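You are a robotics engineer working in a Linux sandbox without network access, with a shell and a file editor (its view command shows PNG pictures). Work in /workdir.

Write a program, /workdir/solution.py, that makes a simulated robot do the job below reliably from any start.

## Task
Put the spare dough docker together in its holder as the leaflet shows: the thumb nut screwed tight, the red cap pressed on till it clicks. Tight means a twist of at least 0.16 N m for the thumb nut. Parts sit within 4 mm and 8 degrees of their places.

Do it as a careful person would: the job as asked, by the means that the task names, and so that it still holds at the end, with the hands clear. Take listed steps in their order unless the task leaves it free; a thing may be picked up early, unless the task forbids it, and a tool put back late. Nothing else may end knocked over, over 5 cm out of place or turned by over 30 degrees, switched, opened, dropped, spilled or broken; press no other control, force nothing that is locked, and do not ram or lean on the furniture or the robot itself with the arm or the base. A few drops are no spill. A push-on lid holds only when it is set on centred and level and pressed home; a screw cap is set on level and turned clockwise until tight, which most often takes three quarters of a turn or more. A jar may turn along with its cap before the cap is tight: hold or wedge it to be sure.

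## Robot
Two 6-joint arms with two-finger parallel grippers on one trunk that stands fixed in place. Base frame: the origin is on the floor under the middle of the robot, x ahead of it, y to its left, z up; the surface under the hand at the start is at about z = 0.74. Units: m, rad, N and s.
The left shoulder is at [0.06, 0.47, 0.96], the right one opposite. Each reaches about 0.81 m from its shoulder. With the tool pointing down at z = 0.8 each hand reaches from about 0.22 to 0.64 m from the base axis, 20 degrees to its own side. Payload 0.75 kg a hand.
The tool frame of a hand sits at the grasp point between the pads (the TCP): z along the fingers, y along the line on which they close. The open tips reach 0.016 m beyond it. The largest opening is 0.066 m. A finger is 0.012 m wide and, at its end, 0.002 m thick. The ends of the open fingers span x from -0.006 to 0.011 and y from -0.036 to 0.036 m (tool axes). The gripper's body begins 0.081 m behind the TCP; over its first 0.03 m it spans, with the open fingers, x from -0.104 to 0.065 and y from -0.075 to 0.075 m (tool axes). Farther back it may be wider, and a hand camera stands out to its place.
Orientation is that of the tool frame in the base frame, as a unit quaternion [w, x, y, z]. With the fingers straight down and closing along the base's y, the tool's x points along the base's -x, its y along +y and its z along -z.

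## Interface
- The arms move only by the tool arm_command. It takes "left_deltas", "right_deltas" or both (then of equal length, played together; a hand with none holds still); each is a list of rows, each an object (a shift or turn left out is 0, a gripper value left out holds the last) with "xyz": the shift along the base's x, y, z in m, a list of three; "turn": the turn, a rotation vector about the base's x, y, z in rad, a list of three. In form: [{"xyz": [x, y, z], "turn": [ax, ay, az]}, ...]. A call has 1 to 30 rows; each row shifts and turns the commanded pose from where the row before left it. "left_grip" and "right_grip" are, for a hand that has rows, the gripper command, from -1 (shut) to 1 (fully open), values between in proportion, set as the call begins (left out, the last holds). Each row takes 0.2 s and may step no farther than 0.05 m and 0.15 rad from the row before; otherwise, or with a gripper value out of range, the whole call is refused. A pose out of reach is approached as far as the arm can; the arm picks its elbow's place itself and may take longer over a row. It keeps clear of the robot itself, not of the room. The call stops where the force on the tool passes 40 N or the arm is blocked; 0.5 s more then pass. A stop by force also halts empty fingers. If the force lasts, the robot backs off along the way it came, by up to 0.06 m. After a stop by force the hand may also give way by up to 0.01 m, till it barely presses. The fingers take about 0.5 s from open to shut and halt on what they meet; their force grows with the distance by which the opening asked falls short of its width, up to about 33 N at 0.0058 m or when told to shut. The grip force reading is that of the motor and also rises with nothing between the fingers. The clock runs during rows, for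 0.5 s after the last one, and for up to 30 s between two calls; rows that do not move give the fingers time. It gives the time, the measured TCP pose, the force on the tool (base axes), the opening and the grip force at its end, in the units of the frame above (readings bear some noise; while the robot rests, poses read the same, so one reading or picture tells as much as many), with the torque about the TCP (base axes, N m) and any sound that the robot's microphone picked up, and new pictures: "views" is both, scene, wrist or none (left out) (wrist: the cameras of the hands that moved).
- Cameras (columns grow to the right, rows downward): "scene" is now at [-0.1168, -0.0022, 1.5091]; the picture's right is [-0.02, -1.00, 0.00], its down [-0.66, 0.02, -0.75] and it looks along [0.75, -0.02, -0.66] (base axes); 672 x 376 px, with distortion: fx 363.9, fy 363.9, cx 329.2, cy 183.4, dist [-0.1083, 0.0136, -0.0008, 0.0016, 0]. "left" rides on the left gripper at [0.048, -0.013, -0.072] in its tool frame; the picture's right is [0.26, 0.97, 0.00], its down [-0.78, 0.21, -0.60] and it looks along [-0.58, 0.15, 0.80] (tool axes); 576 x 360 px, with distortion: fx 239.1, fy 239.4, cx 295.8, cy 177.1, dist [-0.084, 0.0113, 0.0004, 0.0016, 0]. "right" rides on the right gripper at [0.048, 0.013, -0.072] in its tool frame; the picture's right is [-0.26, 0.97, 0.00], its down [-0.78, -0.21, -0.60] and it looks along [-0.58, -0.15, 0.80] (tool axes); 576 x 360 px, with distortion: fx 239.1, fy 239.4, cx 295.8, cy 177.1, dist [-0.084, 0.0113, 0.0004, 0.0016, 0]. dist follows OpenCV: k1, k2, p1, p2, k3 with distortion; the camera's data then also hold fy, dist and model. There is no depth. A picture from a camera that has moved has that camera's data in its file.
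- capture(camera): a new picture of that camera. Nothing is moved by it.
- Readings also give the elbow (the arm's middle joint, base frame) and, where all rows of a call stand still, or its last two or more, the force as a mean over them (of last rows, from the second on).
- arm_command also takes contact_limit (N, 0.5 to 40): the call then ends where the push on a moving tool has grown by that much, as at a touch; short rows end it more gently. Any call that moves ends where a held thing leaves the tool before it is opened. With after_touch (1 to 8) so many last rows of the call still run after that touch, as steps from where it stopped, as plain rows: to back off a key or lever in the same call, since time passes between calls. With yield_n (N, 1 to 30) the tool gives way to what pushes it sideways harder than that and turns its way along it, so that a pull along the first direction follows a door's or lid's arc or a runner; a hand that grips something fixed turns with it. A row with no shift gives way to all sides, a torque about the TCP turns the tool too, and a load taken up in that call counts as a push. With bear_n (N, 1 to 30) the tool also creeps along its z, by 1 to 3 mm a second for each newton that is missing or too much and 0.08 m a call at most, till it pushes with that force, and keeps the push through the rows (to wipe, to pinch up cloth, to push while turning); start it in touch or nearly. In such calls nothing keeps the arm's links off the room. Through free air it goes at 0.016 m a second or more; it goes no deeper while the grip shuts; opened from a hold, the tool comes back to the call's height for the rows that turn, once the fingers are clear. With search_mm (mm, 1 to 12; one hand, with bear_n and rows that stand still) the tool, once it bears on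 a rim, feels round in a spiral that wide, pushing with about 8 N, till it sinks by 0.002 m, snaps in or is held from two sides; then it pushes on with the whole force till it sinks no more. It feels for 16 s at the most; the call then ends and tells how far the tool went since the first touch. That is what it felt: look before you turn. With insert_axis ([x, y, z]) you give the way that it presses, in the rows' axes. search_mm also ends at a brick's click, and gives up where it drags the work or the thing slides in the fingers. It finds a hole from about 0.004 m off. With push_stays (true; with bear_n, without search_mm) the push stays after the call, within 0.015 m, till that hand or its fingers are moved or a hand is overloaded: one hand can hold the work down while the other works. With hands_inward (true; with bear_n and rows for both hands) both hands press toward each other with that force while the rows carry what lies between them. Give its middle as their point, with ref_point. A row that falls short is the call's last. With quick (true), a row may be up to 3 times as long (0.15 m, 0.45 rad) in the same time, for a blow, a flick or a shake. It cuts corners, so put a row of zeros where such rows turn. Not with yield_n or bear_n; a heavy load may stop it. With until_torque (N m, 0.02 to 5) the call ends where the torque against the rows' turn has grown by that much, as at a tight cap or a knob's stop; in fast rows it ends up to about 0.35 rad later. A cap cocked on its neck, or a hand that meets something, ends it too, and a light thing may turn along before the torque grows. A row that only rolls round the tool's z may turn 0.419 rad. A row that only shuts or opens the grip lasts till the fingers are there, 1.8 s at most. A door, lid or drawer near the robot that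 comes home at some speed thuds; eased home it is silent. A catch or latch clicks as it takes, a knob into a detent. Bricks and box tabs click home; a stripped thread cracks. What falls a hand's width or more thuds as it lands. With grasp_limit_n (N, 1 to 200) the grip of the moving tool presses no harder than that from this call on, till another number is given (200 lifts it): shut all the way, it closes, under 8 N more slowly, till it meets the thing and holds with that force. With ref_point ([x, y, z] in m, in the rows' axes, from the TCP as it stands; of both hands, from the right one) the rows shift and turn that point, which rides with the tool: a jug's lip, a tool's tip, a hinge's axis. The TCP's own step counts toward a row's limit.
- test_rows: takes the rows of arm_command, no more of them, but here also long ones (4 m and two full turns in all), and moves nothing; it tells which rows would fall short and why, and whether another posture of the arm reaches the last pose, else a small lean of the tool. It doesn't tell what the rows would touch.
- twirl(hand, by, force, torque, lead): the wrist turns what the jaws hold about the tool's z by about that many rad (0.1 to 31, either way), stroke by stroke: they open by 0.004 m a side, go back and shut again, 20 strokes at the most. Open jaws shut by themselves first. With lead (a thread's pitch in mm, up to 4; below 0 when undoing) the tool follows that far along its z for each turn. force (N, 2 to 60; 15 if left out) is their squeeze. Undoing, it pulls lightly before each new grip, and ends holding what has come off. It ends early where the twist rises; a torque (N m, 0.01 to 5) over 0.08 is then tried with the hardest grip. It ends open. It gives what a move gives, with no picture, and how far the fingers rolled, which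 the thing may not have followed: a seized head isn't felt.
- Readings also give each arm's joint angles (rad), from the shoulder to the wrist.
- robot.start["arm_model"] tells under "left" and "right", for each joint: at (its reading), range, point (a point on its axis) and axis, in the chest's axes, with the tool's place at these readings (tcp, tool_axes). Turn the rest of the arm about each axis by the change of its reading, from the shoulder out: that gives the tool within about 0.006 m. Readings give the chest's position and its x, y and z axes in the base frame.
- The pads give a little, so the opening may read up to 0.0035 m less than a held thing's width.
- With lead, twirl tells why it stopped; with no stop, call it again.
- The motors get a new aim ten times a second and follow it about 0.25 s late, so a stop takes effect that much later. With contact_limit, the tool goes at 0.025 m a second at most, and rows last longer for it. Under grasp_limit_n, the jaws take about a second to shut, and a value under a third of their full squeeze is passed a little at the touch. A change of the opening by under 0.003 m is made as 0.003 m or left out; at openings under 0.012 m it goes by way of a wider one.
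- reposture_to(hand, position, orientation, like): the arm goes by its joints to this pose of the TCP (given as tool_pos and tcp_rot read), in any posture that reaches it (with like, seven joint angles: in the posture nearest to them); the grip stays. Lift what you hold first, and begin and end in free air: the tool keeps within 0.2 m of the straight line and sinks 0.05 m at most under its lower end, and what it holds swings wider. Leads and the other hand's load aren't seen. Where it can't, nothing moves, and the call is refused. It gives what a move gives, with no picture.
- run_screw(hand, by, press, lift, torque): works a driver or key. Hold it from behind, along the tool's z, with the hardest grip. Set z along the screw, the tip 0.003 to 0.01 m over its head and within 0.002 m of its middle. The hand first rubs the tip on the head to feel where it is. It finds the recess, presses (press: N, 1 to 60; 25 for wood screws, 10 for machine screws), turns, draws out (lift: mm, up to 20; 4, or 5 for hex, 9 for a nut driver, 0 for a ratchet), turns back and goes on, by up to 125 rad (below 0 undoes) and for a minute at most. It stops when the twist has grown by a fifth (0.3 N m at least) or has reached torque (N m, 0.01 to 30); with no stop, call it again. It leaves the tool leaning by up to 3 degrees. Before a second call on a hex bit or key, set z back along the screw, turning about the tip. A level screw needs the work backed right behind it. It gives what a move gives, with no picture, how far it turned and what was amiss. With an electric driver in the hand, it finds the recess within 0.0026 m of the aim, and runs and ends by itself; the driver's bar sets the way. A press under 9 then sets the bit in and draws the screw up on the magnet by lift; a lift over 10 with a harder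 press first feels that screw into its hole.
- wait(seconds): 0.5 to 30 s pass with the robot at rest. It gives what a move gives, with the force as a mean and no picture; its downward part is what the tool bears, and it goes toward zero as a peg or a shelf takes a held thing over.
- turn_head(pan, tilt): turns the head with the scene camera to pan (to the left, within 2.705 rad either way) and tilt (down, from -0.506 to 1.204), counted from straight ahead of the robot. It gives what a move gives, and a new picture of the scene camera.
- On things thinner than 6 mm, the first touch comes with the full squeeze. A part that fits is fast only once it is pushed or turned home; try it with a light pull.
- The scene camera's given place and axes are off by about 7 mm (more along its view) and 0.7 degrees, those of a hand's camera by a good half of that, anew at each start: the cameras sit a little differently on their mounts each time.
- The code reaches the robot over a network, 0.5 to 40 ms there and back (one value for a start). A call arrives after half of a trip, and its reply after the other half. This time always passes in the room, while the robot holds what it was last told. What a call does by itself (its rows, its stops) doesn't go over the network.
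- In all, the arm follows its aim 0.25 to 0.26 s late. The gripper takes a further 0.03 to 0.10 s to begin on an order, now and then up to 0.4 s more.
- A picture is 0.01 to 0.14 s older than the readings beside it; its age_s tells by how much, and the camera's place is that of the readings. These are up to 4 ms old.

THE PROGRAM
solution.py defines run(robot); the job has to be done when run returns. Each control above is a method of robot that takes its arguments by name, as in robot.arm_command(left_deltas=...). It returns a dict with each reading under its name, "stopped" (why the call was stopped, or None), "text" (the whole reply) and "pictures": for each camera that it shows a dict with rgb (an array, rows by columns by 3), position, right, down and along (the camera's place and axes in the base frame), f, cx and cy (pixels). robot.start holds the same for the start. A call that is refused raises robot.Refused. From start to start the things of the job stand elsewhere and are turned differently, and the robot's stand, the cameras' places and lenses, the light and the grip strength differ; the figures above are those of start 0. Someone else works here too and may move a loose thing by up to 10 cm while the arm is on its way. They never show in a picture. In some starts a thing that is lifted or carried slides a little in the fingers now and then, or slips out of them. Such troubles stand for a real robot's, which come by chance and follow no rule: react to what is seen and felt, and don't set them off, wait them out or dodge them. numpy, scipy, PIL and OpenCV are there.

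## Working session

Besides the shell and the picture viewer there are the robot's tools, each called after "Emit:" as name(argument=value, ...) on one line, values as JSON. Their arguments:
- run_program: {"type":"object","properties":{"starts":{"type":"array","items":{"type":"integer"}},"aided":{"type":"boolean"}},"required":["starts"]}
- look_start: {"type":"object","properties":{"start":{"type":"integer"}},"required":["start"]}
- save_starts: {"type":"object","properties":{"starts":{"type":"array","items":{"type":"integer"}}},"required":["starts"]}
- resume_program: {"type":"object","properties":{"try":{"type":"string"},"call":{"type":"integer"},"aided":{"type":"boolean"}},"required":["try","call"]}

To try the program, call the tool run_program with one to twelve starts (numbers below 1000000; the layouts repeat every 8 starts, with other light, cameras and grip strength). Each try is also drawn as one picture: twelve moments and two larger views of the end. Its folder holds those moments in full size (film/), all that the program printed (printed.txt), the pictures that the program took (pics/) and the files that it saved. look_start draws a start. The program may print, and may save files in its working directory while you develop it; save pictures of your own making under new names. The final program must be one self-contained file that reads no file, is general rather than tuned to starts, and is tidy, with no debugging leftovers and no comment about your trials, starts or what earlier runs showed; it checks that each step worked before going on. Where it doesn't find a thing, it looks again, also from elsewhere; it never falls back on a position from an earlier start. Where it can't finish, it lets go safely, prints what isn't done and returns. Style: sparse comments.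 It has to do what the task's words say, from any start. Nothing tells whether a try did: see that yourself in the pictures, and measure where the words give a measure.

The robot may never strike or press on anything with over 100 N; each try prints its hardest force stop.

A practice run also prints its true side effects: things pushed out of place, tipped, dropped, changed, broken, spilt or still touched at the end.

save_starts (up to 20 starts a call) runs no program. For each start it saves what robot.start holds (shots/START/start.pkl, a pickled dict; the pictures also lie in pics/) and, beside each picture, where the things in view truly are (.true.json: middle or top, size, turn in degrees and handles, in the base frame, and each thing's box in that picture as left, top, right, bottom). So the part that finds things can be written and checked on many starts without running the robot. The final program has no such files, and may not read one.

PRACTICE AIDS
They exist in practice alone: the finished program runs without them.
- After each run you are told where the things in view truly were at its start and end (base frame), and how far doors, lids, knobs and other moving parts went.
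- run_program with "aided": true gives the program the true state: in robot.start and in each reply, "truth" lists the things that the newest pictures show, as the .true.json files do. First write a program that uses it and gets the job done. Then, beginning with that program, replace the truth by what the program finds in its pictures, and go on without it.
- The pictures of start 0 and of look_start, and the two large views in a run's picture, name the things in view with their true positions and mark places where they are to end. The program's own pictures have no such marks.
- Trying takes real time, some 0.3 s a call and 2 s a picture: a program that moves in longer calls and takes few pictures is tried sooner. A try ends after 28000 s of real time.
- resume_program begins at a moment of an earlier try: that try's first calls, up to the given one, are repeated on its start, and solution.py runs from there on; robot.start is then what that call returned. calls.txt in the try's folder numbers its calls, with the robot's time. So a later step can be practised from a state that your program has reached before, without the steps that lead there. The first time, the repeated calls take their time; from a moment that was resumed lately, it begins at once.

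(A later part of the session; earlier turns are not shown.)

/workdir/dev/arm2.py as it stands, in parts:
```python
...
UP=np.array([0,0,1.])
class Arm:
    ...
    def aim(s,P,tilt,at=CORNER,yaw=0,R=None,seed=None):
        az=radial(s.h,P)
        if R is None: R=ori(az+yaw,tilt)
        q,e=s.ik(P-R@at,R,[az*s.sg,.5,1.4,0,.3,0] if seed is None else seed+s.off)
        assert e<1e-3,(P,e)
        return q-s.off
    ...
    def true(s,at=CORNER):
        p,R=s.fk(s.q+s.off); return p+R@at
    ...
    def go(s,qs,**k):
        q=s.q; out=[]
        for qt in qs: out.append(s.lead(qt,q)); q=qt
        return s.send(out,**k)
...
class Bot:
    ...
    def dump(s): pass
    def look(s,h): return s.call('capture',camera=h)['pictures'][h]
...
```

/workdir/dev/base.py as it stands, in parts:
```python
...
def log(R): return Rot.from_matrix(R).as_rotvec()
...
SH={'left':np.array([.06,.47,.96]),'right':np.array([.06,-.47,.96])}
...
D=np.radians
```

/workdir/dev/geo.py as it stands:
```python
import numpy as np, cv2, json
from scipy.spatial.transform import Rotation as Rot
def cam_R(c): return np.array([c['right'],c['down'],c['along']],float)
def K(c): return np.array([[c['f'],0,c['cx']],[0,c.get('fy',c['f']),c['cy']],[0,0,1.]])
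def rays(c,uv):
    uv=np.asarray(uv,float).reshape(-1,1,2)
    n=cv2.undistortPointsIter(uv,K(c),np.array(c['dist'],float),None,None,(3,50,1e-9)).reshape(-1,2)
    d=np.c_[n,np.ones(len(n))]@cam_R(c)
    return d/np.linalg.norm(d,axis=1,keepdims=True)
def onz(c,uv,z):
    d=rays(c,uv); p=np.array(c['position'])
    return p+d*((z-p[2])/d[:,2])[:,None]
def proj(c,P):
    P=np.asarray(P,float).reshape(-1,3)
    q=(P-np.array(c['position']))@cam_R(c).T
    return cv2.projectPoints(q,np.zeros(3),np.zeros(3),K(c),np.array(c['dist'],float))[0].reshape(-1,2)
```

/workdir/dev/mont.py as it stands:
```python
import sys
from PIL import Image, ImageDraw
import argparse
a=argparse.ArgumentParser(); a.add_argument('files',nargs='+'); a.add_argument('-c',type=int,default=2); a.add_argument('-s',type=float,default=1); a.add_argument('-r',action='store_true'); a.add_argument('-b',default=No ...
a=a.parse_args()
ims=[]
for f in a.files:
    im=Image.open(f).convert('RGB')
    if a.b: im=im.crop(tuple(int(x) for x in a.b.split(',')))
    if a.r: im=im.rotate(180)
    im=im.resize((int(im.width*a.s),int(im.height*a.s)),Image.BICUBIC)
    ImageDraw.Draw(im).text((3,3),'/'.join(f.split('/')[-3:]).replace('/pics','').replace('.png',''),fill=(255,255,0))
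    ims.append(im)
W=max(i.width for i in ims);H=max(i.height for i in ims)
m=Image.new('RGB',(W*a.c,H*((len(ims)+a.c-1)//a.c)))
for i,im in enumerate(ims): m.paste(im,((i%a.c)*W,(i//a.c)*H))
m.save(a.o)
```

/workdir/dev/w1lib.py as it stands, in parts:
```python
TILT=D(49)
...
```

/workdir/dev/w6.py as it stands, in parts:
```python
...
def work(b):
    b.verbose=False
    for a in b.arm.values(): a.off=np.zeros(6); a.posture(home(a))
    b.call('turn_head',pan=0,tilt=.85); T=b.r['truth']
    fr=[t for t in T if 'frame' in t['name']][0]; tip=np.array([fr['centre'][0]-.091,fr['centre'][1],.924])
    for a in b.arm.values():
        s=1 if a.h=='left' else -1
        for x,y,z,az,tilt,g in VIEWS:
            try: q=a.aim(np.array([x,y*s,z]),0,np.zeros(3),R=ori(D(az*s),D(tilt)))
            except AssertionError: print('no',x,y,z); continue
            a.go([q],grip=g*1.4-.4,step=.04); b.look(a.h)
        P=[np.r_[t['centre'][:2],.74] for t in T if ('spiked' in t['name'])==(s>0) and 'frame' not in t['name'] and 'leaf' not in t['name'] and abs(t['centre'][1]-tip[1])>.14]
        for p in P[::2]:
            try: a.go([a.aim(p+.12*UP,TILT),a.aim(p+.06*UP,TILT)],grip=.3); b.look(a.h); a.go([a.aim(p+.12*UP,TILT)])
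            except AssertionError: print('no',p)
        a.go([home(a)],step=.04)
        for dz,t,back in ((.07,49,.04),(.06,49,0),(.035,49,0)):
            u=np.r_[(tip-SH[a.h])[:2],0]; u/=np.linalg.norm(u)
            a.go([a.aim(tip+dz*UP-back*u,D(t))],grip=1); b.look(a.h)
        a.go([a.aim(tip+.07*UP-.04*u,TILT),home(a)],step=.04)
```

Emit:
run_program(starts=[16,17,18,19,20,21,22,23], aided=true)

```text
start 16: the program ran to its end; ended at 130 s after 74 calls; force stops 0; side effects: none; picture: runs/013_start16/film.png
truly, at the start (base frame, m): brass bush middle [0.665, -0.129, 0.744], turned -69.0 degrees; spiked wheel middle [0.421, 0.05, 0.745], turned -72.0 degrees; wheel spacer middle [0.48, -0.126, 0.744], turned -65.0 degrees; spiked wheel middle [0.421, 0.158, 0.745], turned -59.0 degrees; wheel spacer middle [0.548, -0.141, 0.744], turned -106.0 degrees; spiked wheel middle [0.475, 0.254, 0.745], turned -92.0 degrees; wheel spacer middle [0.518, -0.361, 0.744], turned -82.0 degrees; spiked wheel middle [0.525, 0.021, 0.745], turned -48.0 degrees; wheel spacer middle [0.535, -0.207, 0.744], turned -79.0 degrees; spiked wheel middle [0.563, 0.134, 0.745], turned -75.0 degrees; wheel spacer middle [0.59, -0.275, 0.744], turned -83.0 degrees; spiked wheel middle [0.6, 0.237, 0.745], turned -36.0 degrees; brass bush middle [0.607, -0.228, 0.744], turned -76.0 degrees; thumb nut middle [0.356, -0.3, 0.746], turned -129.0 degrees; axle cap middle [0.547, -0.299, 0.748], turned -114.0 degrees; docker frame middle [0.626, -0.07, 0.838], turned -90.0 degrees
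truly, at the end (base frame, m): brass bush middle [0.665, -0.129, 0.744], turned -69.0 degrees; spiked wheel middle [0.421, 0.05, 0.745], turned -72.0 degrees; wheel spacer middle [0.48, -0.126, 0.744], turned -65.0 degrees; spiked wheel middle [0.421, 0.158, 0.745], turned -59.0 degrees; wheel spacer middle [0.548, -0.141, 0.744], turned -106.0 degrees; spiked wheel middle [0.475, 0.254, 0.745], turned -92.0 degrees; wheel spacer middle [0.518, -0.361, 0.744], turned -82.0 degrees; spiked wheel middle [0.525, 0.021, 0.745], turned -48.0 degrees; wheel spacer middle [0.535, -0.207, 0.744], turned -79.0 degrees; spiked wheel middle [0.563, 0.134, 0.745], turned -75.0 degrees; wheel spacer middle [0.59, -0.275, 0.744], turned -83.0 degrees; spiked wheel middle [0.6, 0.237, 0.745], turned -36.0 degrees; brass bush middle [0.607, -0.228, 0.744], turned -76.0 degrees; thumb nut middle [0.356, -0.3, 0.746], turned -129.0 degrees; axle cap middle [0.547, -0.299, 0.748], turned -114.0 degrees; docker frame middle [0.626, -0.07, 0.838], turned -90.0 degrees

start 17: the program crashed; ended at 5 s after 3 calls; force stops 0; side effects: none; picture: runs/013_start17/film.png
truly, at the start (base frame, m): brass bush middle [0.647, -0.11, 0.744], turned -117.0 degrees; spiked wheel middle [0.453, 0.054, 0.745], turned -116.0 degrees; wheel spacer middle [0.438, -0.065, 0.744], turned -87.0 degrees; spiked wheel middle [0.463, 0.176, 0.745], turned -105.0 degrees; wheel spacer middle [0.381, -0.038, 0.744], turned -103.0 degrees; spiked wheel middle [0.478, 0.386, 0.745], turned -43.0 degrees; wheel spacer middle [0.391, -0.153, 0.744], turned -60.0 degrees; spiked wheel middle [0.58, 0.123, 0.745], turned -75.0 degrees; wheel spacer middle [0.5, -0.108, 0.744],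 turned -34.0 degrees; spiked wheel middle [0.586, 0.241, 0.745], turned -38.0 degrees; wheel spacer middle [0.55, -0.088, 0.744], turned -78.0 degrees; spiked wheel middle [0.583, 0.391, 0.745], turned -50.0 degrees; brass bush middle [0.597, -0.043, 0.744], turned -88.0 degrees; thumb nut middle [0.522, -0.32, 0.746], turned -118.0 degrees; axle cap middle [0.6, -0.242, 0.748], turned -68.0 degrees; docker frame middle [0.626, 0.03, 0.838], turned -90.0 degrees
truly, at the end (base frame, m): brass bush middle [0.647, -0.11, 0.744], turned -117.0 degrees; spiked wheel middle [0.453, 0.054, 0.745], turned -116.0 degrees; wheel spacer middle [0.438, -0.065, 0.744], turned -87.0 degrees; spiked wheel middle [0.463, 0.176, 0.745], turned -105.0 degrees; wheel spacer middle [0.381, -0.038, 0.744], turned -103.0 degrees; spiked wheel middle [0.478, 0.386, 0.745], turned -43.0 degrees; wheel spacer middle [0.391, -0.153, 0.744], turned -60.0 degrees; spiked wheel middle [0.58, 0.123, 0.745], turned -75.0 degrees; wheel spacer middle [0.5, -0.108, 0.744], turned -34.0 degrees; spiked wheel middle [0.586, 0.241, 0.745], turned -38.0 degrees; wheel spacer middle [0.55, -0.088, 0.744], turned -78.0 degrees; spiked wheel middle [0.583, 0.391, 0.745], turned -50.0 degrees; brass bush middle [0.597, -0.043, 0.744], turned -88.0 degrees; thumb nut middle [0.522, -0.32, 0.746], turned -118.0 degrees; axle cap middle [0.6, -0.242, 0.748], turned -68.0 degrees; dough docker leaflet middle [0.805, 0.3, 0.873], turned -105.0 degrees
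Traceback (most recent call last):
  File "solution.py", line 152, in run
    try: work(b)
         ~~~~^^^
  File "solution.py", line 210, in work
    fr=[t for t in T if 'frame' in t['name']][0]; tip=np.array([fr['centre'][0]-.091,fr['centre'][1],.924])
       ~~~~~~~~~~~~~~~~~~~~~~~~~~~~~~~~~~~~~~^^^
IndexError: list index out of range

start 18: the program crashed; ended at 6 s after 3 calls; force stops 0; side effects: none; picture: runs/013_start18/film.png
truly, at the start (base frame, m): brass bush middle [0.467, 0.029, 0.744], turned -51.0 degrees; spiked wheel middle [0.449, 0.152, 0.745], turned -50.0 degrees; wheel spacer middle [0.54, -0.201, 0.744], turned -104.0 degrees; spiked wheel middle [0.467, 0.251, 0.745], turned -53.0 degrees; wheel spacer middle [0.423, -0.099, 0.744], turned -69.0 degrees; spiked wheel middle [0.405, 0.363, 0.745], turned -57.0 degrees; wheel spacer middle [0.529, -0.296, 0.744], turned -84.0 degrees; spiked wheel middle [0.68, 0.198, 0.745], turned -61.0 degrees; wheel spacer middle [0.515, -0.05, 0.744], turned -96.0 degrees; spiked wheel middle [0.586, 0.199, 0.745], turned -59.0 degrees; wheel spacer middle [0.444, -0.047, 0.744], turned -45.0 degrees; spiked wheel middle [0.613, 0.326, 0.745], turned -20.0 degrees; brass bush middle [0.653, -0.098, 0.744], turned -82.0 degrees; thumb nut middle [0.362, -0.185, 0.746], turned -107.0 degrees; axle cap middle [0.644, -0.313, 0.748], turned -66.0 degrees; docker frame middle [0.626, 0.03, 0.838], turned -90.0 degrees
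truly, at the end (base frame, m): brass bush middle [0.467, 0.029, 0.744], turned -51.0 degrees; spiked wheel middle [0.449, 0.152, 0.745], turned -50.0 degrees; wheel spacer middle [0.54, -0.201, 0.744], turned -104.0 degrees; spiked wheel middle [0.467, 0.251, 0.745], turned -53.0 degrees; wheel spacer middle [0.423, -0.099, 0.744], turned -69.0 degrees; spiked wheel middle [0.405, 0.363, 0.745], turned -57.0 degrees; wheel spacer middle [0.529, -0.296, 0.744], turned -84.0 degrees; spiked wheel middle [0.68, 0.198, 0.745], turned -61.0 degrees; wheel spacer middle [0.515, -0.05, 0.744], turned -96.0 degrees; spiked wheel middle [0.586, 0.199, 0.745], turned -59.0 degrees; wheel spacer middle [0.444, -0.047, 0.744], turned -45.0 degrees; spiked wheel middle [0.613, 0.326, 0.745], turned -20.0 degrees; brass bush middle [0.653, -0.098, 0.744], turned -82.0 degrees; thumb nut middle [0.362, -0.185, 0.746], turned -107.0 degrees; axle cap middle [0.644, -0.313, 0.748], turned -66.0 degrees
Traceback (most recent call last):
  File "solution.py", line 152, in run
    try: work(b)
         ~~~~^^^
  File "solution.py", line 210, in work
    fr=[t for t in T if 'frame' in t['name']][0]; tip=np.array([fr['centre'][0]-.091,fr['centre'][1],.924])
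       ~~~~~~~~~~~~~~~~~~~~~~~~~~~~~~~~~~~~~~^^^
IndexError: list index out of range

start 19: the program crashed; ended at 6 s after 3 calls; force stops 0; side effects: none; picture: runs/013_start19/film.png
truly, at the start (base frame, m): brass bush middle [0.527, -0.028, 0.744], turned -101.0 degrees; spiked wheel middle [0.419, 0.128, 0.745], turned -104.0 degrees; wheel spacer middle [0.583, -0.195, 0.744], turned -107.0 degrees; spiked wheel middle [0.446, 0.261, 0.745], turned -94.0 degrees; wheel spacer middle [0.491, -0.118, 0.744], turned -109.0 degrees; spiked wheel middle [0.361, 0.282, 0.745], turned -43.0 degrees; wheel spacer middle [0.397, -0.189, 0.744], turned -67.0 degrees; spiked wheel middle [0.512, 0.14, 0.745], turned -77.0 degrees; wheel spacer middle [0.485, -0.056, 0.744], turned -61.0 degrees; spiked wheel middle [0.638, 0.197, 0.745], turned -74.0 degrees; wheel spacer middle [0.426, -0.056, 0.744], turned -42.0 degrees; spiked wheel middle [0.589, 0.382, 0.745], turned -47.0 degrees; brass bush middle [0.663, -0.17, 0.744], turned -100.0 degrees; thumb nut middle [0.526, -0.239, 0.746], turned -93.0 degrees; axle cap middle [0.557, -0.147, 0.748], turned -86.0 degrees; docker frame middle [0.625, 0.03, 0.838], turned -90.0 degrees
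truly, at the end (base frame, m): brass bush middle [0.527, -0.028, 0.744], turned -101.0 degrees; spiked wheel middle [0.419, 0.128, 0.745], turned -104.0 degrees; wheel spacer middle [0.583, -0.195, 0.744], turned -107.0 degrees; spiked wheel middle [0.446, 0.261, 0.745], turned -94.0 degrees; wheel spacer middle [0.491, -0.118, 0.744], turned -109.0 degrees; spiked wheel middle [0.361, 0.282, 0.745], turned -43.0 degrees; wheel spacer middle [0.397, -0.189, 0.744], turned -67.0 degrees; spiked wheel middle [0.512, 0.14, 0.745], turned -77.0 degrees; wheel spacer middle [0.485, -0.056, 0.744], turned -61.0 degrees; spiked wheel middle [0.638, 0.197, 0.745], turned -74.0 degrees; wheel spacer middle [0.426, -0.056, 0.744], turned -42.0 degrees; spiked wheel middle [0.589, 0.382, 0.745], turned -47.0 degrees; brass bush middle [0.663, -0.17, 0.744], turned -100.0 degrees; thumb nut middle [0.526, -0.239, 0.746], turned -93.0 degrees; axle cap middle [0.557, -0.147, 0.748], turned -86.0 degrees
Traceback (most recent call last):
  File "solution.py", line 152, in run
    try: work(b)
         ~~~~^^^
  File "solution.py", line 210, in work
    fr=[t for t in T if 'frame' in t['name']][0]; tip=np.array([fr['centre'][0]-.091,fr['centre'][1],.924])
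       ~~~~~~~~~~~~~~~~~~~~~~~~~~~~~~~~~~~~~~^^^
IndexError: list index out of range

start 20: the program ran to its end; ended at 131 s after 71 calls; force stops 0; side effects: none; picture: runs/013_start20/film.png
truly, at the start (base frame, m): spiked wheel middle [0.428, 0.047, 0.745], turned -95.0 degrees; wheel spacer middle [0.468, -0.086, 0.744], turned -97.0 degrees; spiked wheel middle [0.426, 0.132, 0.745], turned -56.0 degrees; wheel spacer middle [0.467, -0.274, 0.744], turned -92.0 degrees; spiked wheel middle [0.473, 0.275, 0.745], turned -71.0 degrees; wheel spacer middle [0.395, -0.199, 0.744], turned -107.0 degrees; spiked wheel middle [0.671, 0.095, 0.745], turned -68.0 degrees; wheel spacer middle [0.517, -0.198, 0.744], turned -61.0 degrees; spiked wheel middle [0.527, 0.11, 0.745], turned -42.0 degrees; wheel spacer middle [0.666, -0.158, 0.744], turned -79.0 degrees; spiked wheel middle [0.607, 0.237, 0.745], turned -35.0 degrees; thumb nut middle [0.577, -0.325, 0.746], turned -80.0 degrees
truly, at the end (base frame, m): brass bush middle [0.607, -0.146, 0.744], turned -80.0 degrees; spiked wheel middle [0.428, 0.047, 0.745], turned -95.0 degrees; wheel spacer middle [0.468, -0.086, 0.744], turned -97.0 degrees; spiked wheel middle [0.426, 0.132, 0.745], turned -56.0 degrees; wheel spacer middle [0.467, -0.274, 0.744], turned -92.0 degrees; spiked wheel middle [0.473, 0.275, 0.745], turned -71.0 degrees; wheel spacer middle [0.395, -0.199, 0.744], turned -107.0 degrees; spiked wheel middle [0.671, 0.095, 0.745], turned -68.0 degrees; wheel spacer middle [0.517, -0.198, 0.744], turned -61.0 degrees; spiked wheel middle [0.527, 0.11, 0.745], turned -42.0 degrees; wheel spacer middle [0.666, -0.158, 0.744], turned -79.0 degrees; spiked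 wheel middle [0.607, 0.237, 0.745], turned -35.0 degrees; brass bush middle [0.578, -0.223, 0.744], turned -97.0 degrees; thumb nut middle [0.577, -0.325, 0.746], turned -80.0 degrees; axle cap middle [0.687, -0.236, 0.748], turned -102.0 degrees; docker frame middle [0.626, -0.07, 0.838], turned -90.0 degrees

start 21: the program crashed; ended at 6 s after 3 calls; force stops 0; side effects: none; picture: runs/013_start21/film.png
truly, at the start (base frame, m): brass bush middle [0.615, -0.198, 0.744], turned -68.0 degrees; spiked wheel middle [0.4, -0.062, 0.745], turned -100.0 degrees; wheel spacer middle [0.527, -0.138, 0.744], turned -114.0 degrees; spiked wheel middle [0.451, 0.125, 0.745], turned -83.0 degrees; wheel spacer middle [0.478, -0.183, 0.744], turned -114.0 degrees; spiked wheel middle [0.393, 0.227, 0.745], turned -60.0 degrees; wheel spacer middle [0.513, -0.339, 0.744], turned -69.0 degrees; spiked wheel middle [0.518, 0.027, 0.745], turned -62.0 degrees; wheel spacer middle [0.637, -0.269, 0.744], turned -67.0 degrees; spiked wheel middle [0.545, 0.157, 0.745], turned -21.0 degrees; wheel spacer middle [0.563, -0.237, 0.744], turned -75.0 degrees; spiked wheel middle [0.543, 0.265, 0.745], turned -18.0 degrees; brass bush middle [0.695, -0.258, 0.744], turned -91.0 degrees; thumb nut middle [0.599, -0.441, 0.746], turned -100.0 degrees; axle cap middle [0.656, -0.377, 0.748], turned -70.0 degrees; docker frame middle [0.626, -0.07, 0.838], turned -90.0 degrees
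truly, at the end (base frame, m): brass bush middle [0.615, -0.198, 0.744], turned -68.0 degrees; spiked wheel middle [0.4, -0.062, 0.745], turned -100.0 degrees; wheel spacer middle [0.527, -0.138, 0.744], turned -114.0 degrees; spiked wheel middle [0.451, 0.125, 0.745], turned -83.0 degrees; wheel spacer middle [0.478, -0.183, 0.744], turned -114.0 degrees; spiked wheel middle [0.393, 0.227, 0.745], turned -60.0 degrees; wheel spacer middle [0.513, -0.339, 0.744], turned -69.0 degrees; spiked wheel middle [0.518, 0.027, 0.745], turned -62.0 degrees; wheel spacer middle [0.637, -0.269, 0.744], turned -67.0 degrees; spiked wheel middle [0.545, 0.157, 0.745], turned -21.0 degrees; wheel spacer middle [0.563, -0.237, 0.744], turned -75.0 degrees; spiked wheel middle [0.543, 0.265, 0.745], turned -18.0 degrees; brass bush middle [0.695, -0.258, 0.744], turned -91.0 degrees; thumb nut middle [0.599, -0.441, 0.746], turned -100.0 degrees; axle cap middle [0.656, -0.377, 0.748], turned -70.0 degrees; dough docker leaflet middle [0.784, 0.249, 0.873], turned -101.0 degrees
Traceback (most recent call last):
  File "solution.py", line 152, in run
    try: work(b)
         ~~~~^^^
  File "solution.py", line 210, in work
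    fr=[t for t in T if 'frame' in t['name']][0]; tip=np.array([fr['centre'][0]-.091,fr['centre'][1],.924])
       ~~~~~~~~~~~~~~~~~~~~~~~~~~~~~~~~~~~~~~^^^
IndexError: list index out of range

start 22: the program ran to its end; ended at 128 s after 71 calls; force stops 0; side effects: none; picture: runs/013_start22/film.png
truly, at the start (base frame, m): brass bush middle [0.626, -0.134, 0.744], turned -108.0 degrees; spiked wheel middle [0.393, -0.028, 0.745], turned -84.0 degrees; wheel spacer middle [0.418, -0.125, 0.744], turned -81.0 degrees; spiked wheel middle [0.474, 0.062, 0.745], turned -70.0 degrees; wheel spacer middle [0.367, -0.168, 0.744], turned -56.0 degrees; spiked wheel middle [0.347, 0.133, 0.745], turned -69.0 degrees; wheel spacer middle [0.471, -0.27, 0.744], turned -94.0 degrees; spiked wheel middle [0.602, 0.019, 0.745], turned -53.0 degrees; wheel spacer middle [0.645, -0.189, 0.744], turned -55.0 degrees; spiked wheel middle [0.473, 0.157, 0.745], turned -53.0 degrees; wheel spacer middle [0.494, -0.141, 0.744], turned -45.0 degrees; spiked wheel middle [0.653, 0.299, 0.745], turned -42.0 degrees; brass bush middle [0.625, -0.307, 0.744], turned -85.0 degrees; thumb nut middle [0.392, -0.378, 0.746], turned -122.0 degrees; axle cap middle [0.588, -0.421, 0.748], turned -94.0 degrees; docker frame middle [0.626, -0.07, 0.838], turned -90.0 degrees
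truly, at the end (base frame, m): brass bush middle [0.626, -0.134, 0.744], turned -108.0 degrees; spiked wheel middle [0.393, -0.028, 0.745], turned -84.0 degrees; wheel spacer middle [0.418, -0.125, 0.744], turned -81.0 degrees; spiked wheel middle [0.474, 0.062, 0.745], turned -70.0 degrees; wheel spacer middle [0.367, -0.168, 0.744], turned -56.0 degrees; spiked wheel middle [0.347, 0.133, 0.745], turned -69.0 degrees; wheel spacer middle [0.471, -0.27, 0.744], turned -94.0 degrees; spiked wheel middle [0.602, 0.019, 0.745], turned -53.0 degrees; wheel spacer middle [0.645, -0.189, 0.744], turned -55.0 degrees; spiked wheel middle [0.473, 0.157, 0.745], turned -53.0 degrees; wheel spacer middle [0.494, -0.141, 0.744], turned -45.0 degrees; spiked wheel middle [0.653, 0.299, 0.745], turned -42.0 degrees; brass bush middle [0.625, -0.307, 0.744], turned -85.0 degrees; thumb nut middle [0.392, -0.378, 0.746], turned -122.0 degrees; axle cap middle [0.588, -0.421, 0.748], turned -94.0 degrees; docker frame middle [0.626, -0.07, 0.838], turned -90.0 degrees

start 23: the program crashed; ended at 6 s after 3 calls; force stops 0; side effects: none; picture: runs/013_start23/film.png
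truly, at the start (base frame, m): brass bush middle [0.599, -0.068, 0.744], turned -123.0 degrees; spiked wheel middle [0.44, 0.075, 0.745], turned -119.0 degrees; wheel spacer middle [0.453, -0.044, 0.744], turned -96.0 degrees; spiked wheel middle [0.452, 0.182, 0.745], turned -113.0 degrees; wheel spacer middle [0.423, -0.166, 0.744], turned -50.0 degrees; spiked wheel middle [0.459, 0.345, 0.745], turned -30.0 degrees; wheel spacer middle [0.374, -0.162, 0.744], turned -41.0 degrees; spiked wheel middle [0.651, 0.118, 0.745], turned -91.0 degrees; wheel spacer middle [0.537, -0.103, 0.744], turned -38.0 degrees; spiked wheel middle [0.544, 0.233, 0.745], turned -44.0 degrees; wheel spacer middle [0.42, -0.088, 0.744], turned -47.0 degrees; spiked wheel middle [0.606, 0.373, 0.745], turned -22.0 degrees; brass bush middle [0.592, -0.197, 0.744], turned -70.0 degrees; thumb nut middle [0.448, -0.279, 0.746], turned -58.0 degrees; axle cap middle [0.545, -0.27, 0.748], turned -53.0 degrees; docker frame middle [0.626, 0.03, 0.838], turned -90.0 degrees
truly, at the end (base frame, m): brass bush middle [0.599, -0.068, 0.744], turned -123.0 degrees; spiked wheel middle [0.44, 0.075, 0.745], turned -119.0 degrees; wheel spacer middle [0.453, -0.044, 0.744], turned -96.0 degrees; spiked wheel middle [0.452, 0.182, 0.745], turned -113.0 degrees; wheel spacer middle [0.423, -0.166, 0.744], turned -50.0 degrees; spiked wheel middle [0.459, 0.345, 0.745], turned -30.0 degrees; wheel spacer middle [0.374, -0.162, 0.744], turned -41.0 degrees; spiked wheel middle [0.651, 0.118, 0.745], turned -91.0 degrees; wheel spacer middle [0.537, -0.103, 0.744], turned -38.0 degrees; spiked wheel middle [0.544, 0.233, 0.745], turned -44.0 degrees; wheel spacer middle [0.42, -0.088, 0.744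], turned -47.0 degrees; spiked wheel middle [0.606, 0.373, 0.745], turned -22.0 degrees; brass bush middle [0.592, -0.197, 0.744], turned -70.0 degrees; thumb nut middle [0.448, -0.279, 0.746], turned -58.0 degrees; axle cap middle [0.545, -0.27, 0.748], turned -53.0 degrees
Traceback (most recent call last):
  File "solution.py", line 152, in run
    try: work(b)
         ~~~~^^^
  File "solution.py", line 210, in work
    fr=[t for t in T if 'frame' in t['name']][0]; tip=np.array([fr['centre'][0]-.091,fr['centre'][1],.924])
       ~~~~~~~~~~~~~~~~~~~~~~~~~~~~~~~~~~~~~~^^^
IndexError: list index out of range
```

```bash
cd /workdir; python3 - <<'E'
s=open('dev/w6.py').read()
s=s.replace("fr=[t for t in T if 'frame' in t['name']][0]; tip=np.array([fr['centre'][0]-.091,fr['centre'][1],.924])",
"""c=b.r['pictures']['scene']; im=c['rgb'].astype(float); m=((im[...,0]>2.3*im[...,1])&(im[...,0]>110)).astype('uint8')
    n,lab,st,ce=cv2.connectedComponentsWithStats(m); y=onz(c,ce[1+st[1:,4].argmax()],.84)[0,1]
    tip=np.array([.535,.03 if y>-.02 else -.07,.924])""")
open('dev/w6.py','w').write(s)
E
cat dev/base.py dev/geo.py dev/arm2.py dev/w1lib.py dev/w6.py > solution.py; cat runs/013_start16/printed.txt | cut -c1-200; python3 dev/mont.py -r -c 4 -s .75 $(ls runs/013_start16/pics/*right.png | tail -n +2)
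```

```text
(no output)
```

View /tmp/m.png

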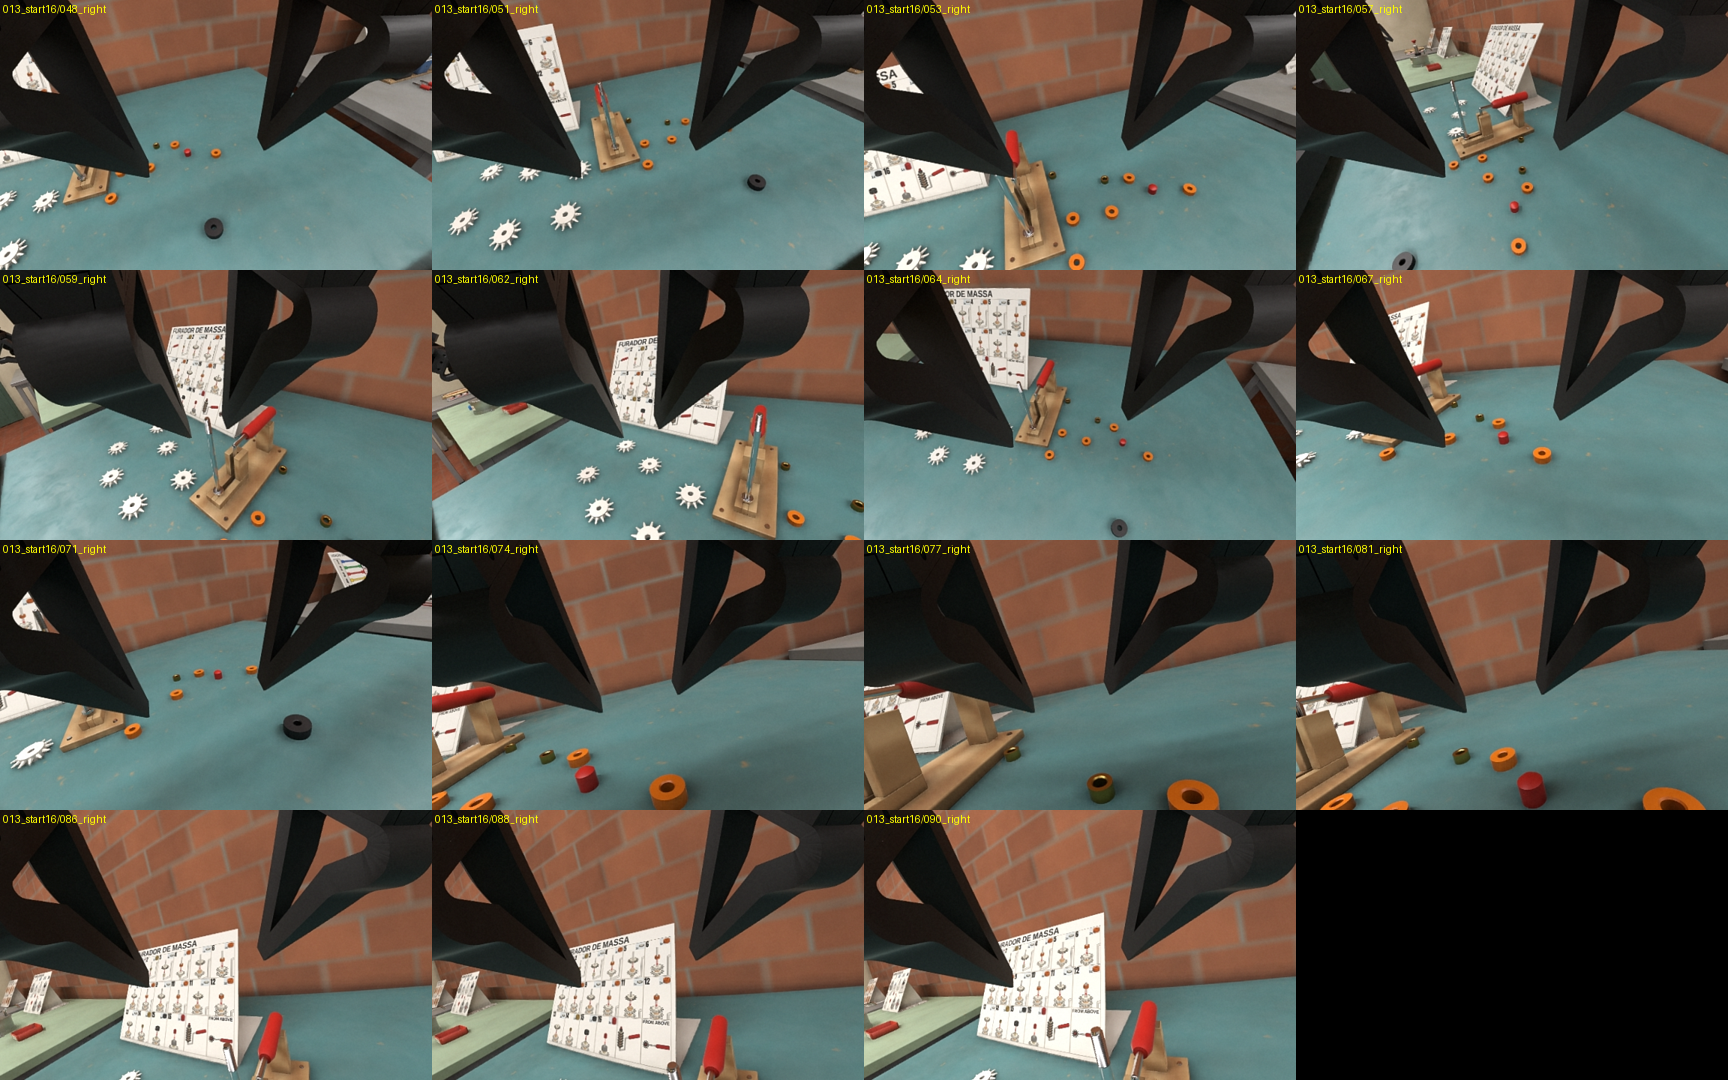

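```bash
cd /workdir; python3 - <<'E'
s=open('dev/w6.py').read()
s=s.replace("try: a.go([a.aim(p+.12*UP,TILT),a.aim(p+.06*UP,TILT)],grip=.3); b.look(a.h); a.go([a.aim(p+.12*UP,TILT)])",
"""try:
                u=np.r_[(p-SH[a.h])[:2],0]; u/=np.linalg.norm(u)
                a.go([a.aim(p+.12*UP,TILT),a.aim(p+.06*UP-.03*u,D(28))],grip=.3); b.look(a.h); a.go([a.aim(p+.04*UP,TILT)]); b.look(a.h); a.go([a.aim(p+.12*UP,TILT)])""")
s=s.replace("for p in P[::2]:","for p in P[::3]:")
s=s.replace("((.07,49,.04),(.06,49,0),(.035,49,0))","((.06,20,.10),(.045,32,.05),(.03,49,0),(.012,49,0))")
s=s.replace("a.go([a.aim(tip+dz*UP-back*u,D(t))],grip=1); b.look(a.h)","try: a.go([a.aim(tip+dz*UP-back*u,D(t))],grip=1); b.look(a.h)\n            except AssertionError: print('no',t)")
open('dev/w6.py','w').write(s)
E
cat dev/base.py dev/geo.py dev/arm2.py dev/w1lib.py dev/w6.py > solution.py
```

```text
(no output)
```

Emit:
run_program(starts=[17,18,19,21,23], aided=true)

```text
start 17: the program ran to its end; ended at 136 s after 78 calls; force stops 0; side effects: none; picture: runs/014_start17/film.png
truly, at the start (base frame, m): brass bush middle [0.647, -0.11, 0.744], turned -117.0 degrees; spiked wheel middle [0.453, 0.054, 0.745], turned -116.0 degrees; wheel spacer middle [0.438, -0.065, 0.744], turned -87.0 degrees; spiked wheel middle [0.463, 0.176, 0.745], turned -105.0 degrees; wheel spacer middle [0.381, -0.038, 0.744], turned -103.0 degrees; spiked wheel middle [0.478, 0.386, 0.745], turned -43.0 degrees; wheel spacer middle [0.391, -0.153, 0.744], turned -60.0 degrees; spiked wheel middle [0.58, 0.123, 0.745], turned -75.0 degrees; wheel spacer middle [0.5, -0.108, 0.744], turned -34.0 degrees; spiked wheel middle [0.586, 0.241, 0.745], turned -38.0 degrees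; wheel spacer middle [0.55, -0.088, 0.744], turned -78.0 degrees; spiked wheel middle [0.583, 0.391, 0.745], turned -50.0 degrees; brass bush middle [0.597, -0.043, 0.744], turned -88.0 degrees; thumb nut middle [0.522, -0.32, 0.746], turned -118.0 degrees; axle cap middle [0.6, -0.242, 0.748], turned -68.0 degrees; docker frame middle [0.626, 0.03, 0.838], turned -90.0 degrees
truly, at the end (base frame, m): brass bush middle [0.647, -0.11, 0.744], turned -117.0 degrees; spiked wheel middle [0.453, 0.054, 0.745], turned -116.0 degrees; wheel spacer middle [0.438, -0.065, 0.744], turned -87.0 degrees; spiked wheel middle [0.463, 0.176, 0.745], turned -105.0 degrees; wheel spacer middle [0.381, -0.038, 0.744], turned -103.0 degrees; spiked wheel middle [0.478, 0.386, 0.745], turned -43.0 degrees; wheel spacer middle [0.391, -0.153, 0.744], turned -60.0 degrees; spiked wheel middle [0.58, 0.123, 0.745], turned -75.0 degrees; wheel spacer middle [0.5, -0.108, 0.744], turned -34.0 degrees; spiked wheel middle [0.586, 0.241, 0.745], turned -38.0 degrees; wheel spacer middle [0.55, -0.088, 0.744], turned -78.0 degrees; spiked wheel middle [0.583, 0.391, 0.745], turned -50.0 degrees; brass bush middle [0.597, -0.043, 0.744], turned -88.0 degrees; thumb nut middle [0.522, -0.32, 0.746], turned -118.0 degrees; axle cap middle [0.6, -0.242, 0.748], turned -68.0 degrees; dough docker leaflet middle [0.805, 0.3, 0.873], turned -105.0 degrees

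start 18: the program ran to its end; ended at 145 s after 83 calls; force stops 0; side effects: none; picture: runs/014_start18/film.png
truly, at the start (base frame, m): brass bush middle [0.467, 0.029, 0.744], turned -51.0 degrees; spiked wheel middle [0.449, 0.152, 0.745], turned -50.0 degrees; wheel spacer middle [0.54, -0.201, 0.744], turned -104.0 degrees; spiked wheel middle [0.467, 0.251, 0.745], turned -53.0 degrees; wheel spacer middle [0.423, -0.099, 0.744], turned -69.0 degrees; spiked wheel middle [0.405, 0.363, 0.745], turned -57.0 degrees; wheel spacer middle [0.529, -0.296, 0.744], turned -84.0 degrees; spiked wheel middle [0.68, 0.198, 0.745], turned -61.0 degrees; wheel spacer middle [0.515, -0.05, 0.744], turned -96.0 degrees; spiked wheel middle [0.586, 0.199, 0.745], turned -59.0 degrees; wheel spacer middle [0.444, -0.047, 0.744], turned -45.0 degrees; spiked wheel middle [0.613, 0.326, 0.745], turned -20.0 degrees; brass bush middle [0.653, -0.098, 0.744], turned -82.0 degrees; thumb nut middle [0.362, -0.185, 0.746], turned -107.0 degrees; axle cap middle [0.644, -0.313, 0.748], turned -66.0 degrees; docker frame middle [0.626, 0.03, 0.838], turned -90.0 degrees
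truly, at the end (base frame, m): brass bush middle [0.467, 0.029, 0.744], turned -51.0 degrees; spiked wheel middle [0.449, 0.152, 0.745], turned -50.0 degrees; wheel spacer middle [0.54, -0.201, 0.744], turned -104.0 degrees; spiked wheel middle [0.467, 0.251, 0.745], turned -53.0 degrees; wheel spacer middle [0.423, -0.099, 0.744], turned -69.0 degrees; spiked wheel middle [0.405, 0.363, 0.745], turned -57.0 degrees; wheel spacer middle [0.529, -0.296, 0.744], turned -84.0 degrees; spiked wheel middle [0.68, 0.198, 0.745], turned -61.0 degrees; wheel spacer middle [0.515, -0.05, 0.744], turned -96.0 degrees; spiked wheel middle [0.586, 0.199, 0.745], turned -59.0 degrees; wheel spacer middle [0.444, -0.047, 0.744], turned -45.0 degrees; spiked wheel middle [0.613, 0.326, 0.745], turned -20.0 degrees; brass bush middle [0.653, -0.098, 0.744], turned -82.0 degrees; thumb nut middle [0.362, -0.185, 0.746], turned -107.0 degrees; axle cap middle [0.644, -0.313, 0.748], turned -66.0 degrees

start 19: the program ran to its end; ended at 145 s after 83 calls; force stops 0; side effects: none; picture: runs/014_start19/film.png
truly, at the start (base frame, m): brass bush middle [0.527, -0.028, 0.744], turned -101.0 degrees; spiked wheel middle [0.419, 0.128, 0.745], turned -104.0 degrees; wheel spacer middle [0.583, -0.195, 0.744], turned -107.0 degrees; spiked wheel middle [0.446, 0.261, 0.745], turned -94.0 degrees; wheel spacer middle [0.491, -0.118, 0.744], turned -109.0 degrees; spiked wheel middle [0.361, 0.282, 0.745], turned -43.0 degrees; wheel spacer middle [0.397, -0.189, 0.744], turned -67.0 degrees; spiked wheel middle [0.512, 0.14, 0.745], turned -77.0 degrees; wheel spacer middle [0.485, -0.056, 0.744], turned -61.0 degrees; spiked wheel middle [0.638,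 0.197, 0.745], turned -74.0 degrees; wheel spacer middle [0.426, -0.056, 0.744], turned -42.0 degrees; spiked wheel middle [0.589, 0.382, 0.745], turned -47.0 degrees; brass bush middle [0.663, -0.17, 0.744], turned -100.0 degrees; thumb nut middle [0.526, -0.239, 0.746], turned -93.0 degrees; axle cap middle [0.557, -0.147, 0.748], turned -86.0 degrees; docker frame middle [0.625, 0.03, 0.838], turned -90.0 degrees
truly, at the end (base frame, m): brass bush middle [0.527, -0.028, 0.744], turned -101.0 degrees; spiked wheel middle [0.419, 0.128, 0.745], turned -104.0 degrees; wheel spacer middle [0.583, -0.195, 0.744], turned -107.0 degrees; spiked wheel middle [0.446, 0.261, 0.745], turned -94.0 degrees; wheel spacer middle [0.491, -0.118, 0.744], turned -109.0 degrees; spiked wheel middle [0.361, 0.282, 0.745], turned -43.0 degrees; wheel spacer middle [0.397, -0.189, 0.744], turned -67.0 degrees; spiked wheel middle [0.512, 0.14, 0.745], turned -77.0 degrees; wheel spacer middle [0.485, -0.056, 0.744], turned -61.0 degrees; spiked wheel middle [0.638, 0.197, 0.745], turned -74.0 degrees; wheel spacer middle [0.426, -0.056, 0.744], turned -42.0 degrees; spiked wheel middle [0.589, 0.382, 0.745], turned -47.0 degrees; brass bush middle [0.663, -0.17, 0.744], turned -100.0 degrees; thumb nut middle [0.526, -0.239, 0.746], turned -93.0 degrees; axle cap middle [0.557, -0.147, 0.748], turned -86.0 degrees

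start 21: the program ran to its end; ended at 147 s after 83 calls; force stops 0; side effects: none; picture: runs/014_start21/film.png
truly, at the start (base frame, m): brass bush middle [0.615, -0.198, 0.744], turned -68.0 degrees; spiked wheel middle [0.4, -0.062, 0.745], turned -100.0 degrees; wheel spacer middle [0.527, -0.138, 0.744], turned -114.0 degrees; spiked wheel middle [0.451, 0.125, 0.745], turned -83.0 degrees; wheel spacer middle [0.478, -0.183, 0.744], turned -114.0 degrees; spiked wheel middle [0.393, 0.227, 0.745], turned -60.0 degrees; wheel spacer middle [0.513, -0.339, 0.744], turned -69.0 degrees; spiked wheel middle [0.518, 0.027, 0.745], turned -62.0 degrees; wheel spacer middle [0.637, -0.269, 0.744], turned -67.0 degrees; spiked wheel middle [0.545, 0.157, 0.745], turned -21.0 degrees; wheel spacer middle [0.563, -0.237, 0.744], turned -75.0 degrees; spiked wheel middle [0.543, 0.265, 0.745], turned -18.0 degrees; brass bush middle [0.695, -0.258, 0.744], turned -91.0 degrees; thumb nut middle [0.599, -0.441, 0.746], turned -100.0 degrees; axle cap middle [0.656, -0.377, 0.748], turned -70.0 degrees; docker frame middle [0.626, -0.07, 0.838], turned -90.0 degrees
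truly, at the end (base frame, m): brass bush middle [0.615, -0.198, 0.744], turned -68.0 degrees; spiked wheel middle [0.4, -0.062, 0.745], turned -100.0 degrees; wheel spacer middle [0.527, -0.138, 0.744], turned -114.0 degrees; spiked wheel middle [0.451, 0.125, 0.745], turned -83.0 degrees; wheel spacer middle [0.478, -0.183, 0.744], turned -114.0 degrees; spiked wheel middle [0.393, 0.227, 0.745], turned -60.0 degrees; wheel spacer middle [0.513, -0.339, 0.744], turned -69.0 degrees; spiked wheel middle [0.518, 0.027, 0.745], turned -62.0 degrees; wheel spacer middle [0.637, -0.269, 0.744], turned -67.0 degrees; spiked wheel middle [0.545, 0.157, 0.745], turned -21.0 degrees; wheel spacer middle [0.563, -0.237, 0.744], turned -75.0 degrees; spiked wheel middle [0.543, 0.265, 0.745], turned -18.0 degrees; brass bush middle [0.695, -0.258, 0.744], turned -91.0 degrees; thumb nut middle [0.599, -0.441, 0.746], turned -100.0 degrees; axle cap middle [0.656, -0.377, 0.748], turned -70.0 degrees; dough docker leaflet middle [0.784, 0.249, 0.873], turned -101.0 degrees

start 23: the program ran to its end; ended at 142 s after 83 calls; force stops 0; side effects: none; picture: runs/014_start23/film.png
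truly, at the start (base frame, m): brass bush middle [0.599, -0.068, 0.744], turned -123.0 degrees; spiked wheel middle [0.44, 0.075, 0.745], turned -119.0 degrees; wheel spacer middle [0.453, -0.044, 0.744], turned -96.0 degrees; spiked wheel middle [0.452, 0.182, 0.745], turned -113.0 degrees; wheel spacer middle [0.423, -0.166, 0.744], turned -50.0 degrees; spiked wheel middle [0.459, 0.345, 0.745], turned -30.0 degrees; wheel spacer middle [0.374, -0.162, 0.744], turned -41.0 degrees; spiked wheel middle [0.651, 0.118, 0.745], turned -91.0 degrees; wheel spacer middle [0.537, -0.103, 0.744], turned -38.0 degrees; spiked wheel middle [0.544, 0.233, 0.745], turned -44.0 degrees; wheel spacer middle [0.42, -0.088, 0.744], turned -47.0 degrees; spiked wheel middle [0.606, 0.373, 0.745], turned -22.0 degrees; brass bush middle [0.592, -0.197, 0.744], turned -70.0 degrees; thumb nut middle [0.448, -0.279, 0.746], turned -58.0 degrees; axle cap middle [0.545, -0.27, 0.748], turned -53.0 degrees; docker frame middle [0.626, 0.03, 0.838], turned -90.0 degrees
truly, at the end (base frame, m): brass bush middle [0.599, -0.068, 0.744], turned -123.0 degrees; spiked wheel middle [0.44, 0.075, 0.745], turned -119.0 degrees; wheel spacer middle [0.453, -0.044, 0.744], turned -96.0 degrees; spiked wheel middle [0.452, 0.182, 0.745], turned -113.0 degrees; wheel spacer middle [0.423, -0.166, 0.744], turned -50.0 degrees; spiked wheel middle [0.459, 0.345, 0.745], turned -30.0 degrees; wheel spacer middle [0.374, -0.162, 0.744], turned -41.0 degrees; spiked wheel middle [0.651, 0.118, 0.745], turned -91.0 degrees; wheel spacer middle [0.537, -0.103, 0.744], turned -38.0 degrees; spiked wheel middle [0.544, 0.233, 0.745], turned -44.0 degrees; wheel spacer middle [0.42, -0.088, 0.744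], turned -47.0 degrees; spiked wheel middle [0.606, 0.373, 0.745], turned -22.0 degrees; brass bush middle [0.592, -0.197, 0.744], turned -70.0 degrees; thumb nut middle [0.448, -0.279, 0.746], turned -58.0 degrees; axle cap middle [0.545, -0.27, 0.748], turned -53.0 degrees
```

```bash
cd /workdir
cat > dev/data.py <<'E'
import pickle,json,numpy as np
RUNS={16:'013',20:'013',22:'013',17:'014',18:'014',19:'014',21:'014',23:'014'}
SHORT={'brass bush':'bush','spiked wheel':'wheel','wheel spacer':'spacer','thumb nut':'nut','axle cap':'cap','docker frame':'frame'}
def load(s): return pickle.load(open(f'/workdir/runs/{RUNS[s]}_start{s}/log.pkl','rb'))
def shots(L):
    for i,(n,k,r) in enumerate(L):
        if n=='capture': yield i,k['camera'],r
        elif n=='turn_head': yield i,'scene',r
def truth(s): return json.load(open('/workdir/dev/truth.json'))[str(s%8)]
E
python3 - <<'E'
import sys; sys.path.insert(0,'dev')
from data import *
out={}
for s in RUNS:
    L=load(s); T={}
    for n,k,r in L:
        for t in r.get('truth') or []:
            if t['name'] in SHORT and not any(u['kind']==SHORT[t['name']] and np.linalg.norm(np.array(u['c'])-t['centre'])<.005 for u in T.values()): T[len(T)]={'kind':SHORT[t['name']],'c':t['centre'],'yaw':t['yaw']}
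    out[s%8]=list(T.values()); print(s,len(T))
json.dump(out,open('dev/truth.json','w'))
import cv2
from collections import defaultdict
F=defaultdict(list)
for s in RUNS:
    L=load(s)
    for i,h,r in shots(L):
        im=r['pictures'][h]['rgb'].astype(float)+6
        m=(im[...,1]>1.12*im[...,0])&(im[...,2]>1.1*im[...,0])&(im[...,1]>50)
        if m.sum()<3000: continue
        tb=np.median(im[m],0); F['table'].append(np.r_[np.log(tb[0]/tb[1]),np.log(tb[2]/tb[1]),tb[1]])
        for t in r['truth']:
            if t['name'] not in SHORT or 'frame' in t['name']: continue
            l,tp,rr,b=t['box']
            if min(l,tp)<2 or rr>im.shape[1]-3 or b>im.shape[0]-3: continue
            f=.2 if 'wheel'!=SHORT[t['name']] else .3
            dx,dy=int((rr-l)*f),int((b-tp)*f); p=im[tp+dy:b-dy+1,l+dx:rr-dx+1].reshape(-1,3)
            c=np.log(np.median(p,0)/tb); F[SHORT[t['name']]+('S' if h=='scene' else '')].append([c[0]-c[1],c[2]-c[1],c[1]])
np.set_printoptions(precision=2,suppress=True)
for k in sorted(F): print(k,len(F[k]),*np.percentile(F[k],[1,10,50,90,99],axis=0).T)
E
```

```text
16 16
20 16
22 16
17 16
18 16
19 16
21 16
23 16Traceback (most recent call last):
  File "<stdin>", line 23, in <module>
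KeyError: 'box'
```

```bash
cd /workdir; python3 - <<'E'
import sys; sys.path.insert(0,'dev')
from data import *
import glob
from PIL import Image
from collections import defaultdict
F=defaultdict(list)
for f in sorted(glob.glob('shots/*/pics/*.true.json')):
    h=f.split('_')[-1].split('.')[0]
    im=np.array(Image.open(f.replace('.true.json','.png')).convert('RGB')).astype(float)+6
    T=json.load(open(f)); T=T if isinstance(T,list) else T['things']
    m=(im[...,1]>1.12*im[...,0])&(im[...,2]>1.1*im[...,0])&(im[...,1]>50)
    if m.sum()<3000: continue
    tb=np.median(im[m],0); F['table'].append(np.r_[np.log(tb[0]/tb[1]),np.log(tb[2]/tb[1]),tb[1]])
    for t in T:
        if t['name'] not in SHORT or 'frame' in t['name']: continue
        l,tp,rr,b=t['box']
        if min(l,tp)<2 or rr>im.shape[1]-3 or b>im.shape[0]-3: continue
        f=.2 if 'wheel'!=SHORT[t['name']] else .3
        dx,dy=int((rr-l)*f),int((b-tp)*f); p=im[tp+dy:b-dy+1,l+dx:rr-dx+1].reshape(-1,3)
        c=np.log(np.median(p,0)/tb); F[SHORT[t['name']]+('S' if h=='scene' else '')].append([c[0]-c[1],c[2]-c[1],c[1]])
np.set_printoptions(precision=2,suppress=True,linewidth=200)
for k in sorted(F): print(k,len(F[k]),*np.percentile(F[k],[2,15,50,85,98],axis=0).T)
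E
python3 dev/mont.py -r -c 4 -s .75 $(ls runs/014_start17/pics/*right.png | tail -n 8) $(ls runs/014_start21/pics/*left.png | tail -n 8)
```

```text
Traceback (most recent call last):
  File "<stdin>", line 16, in <module>
KeyError: 'box'
```

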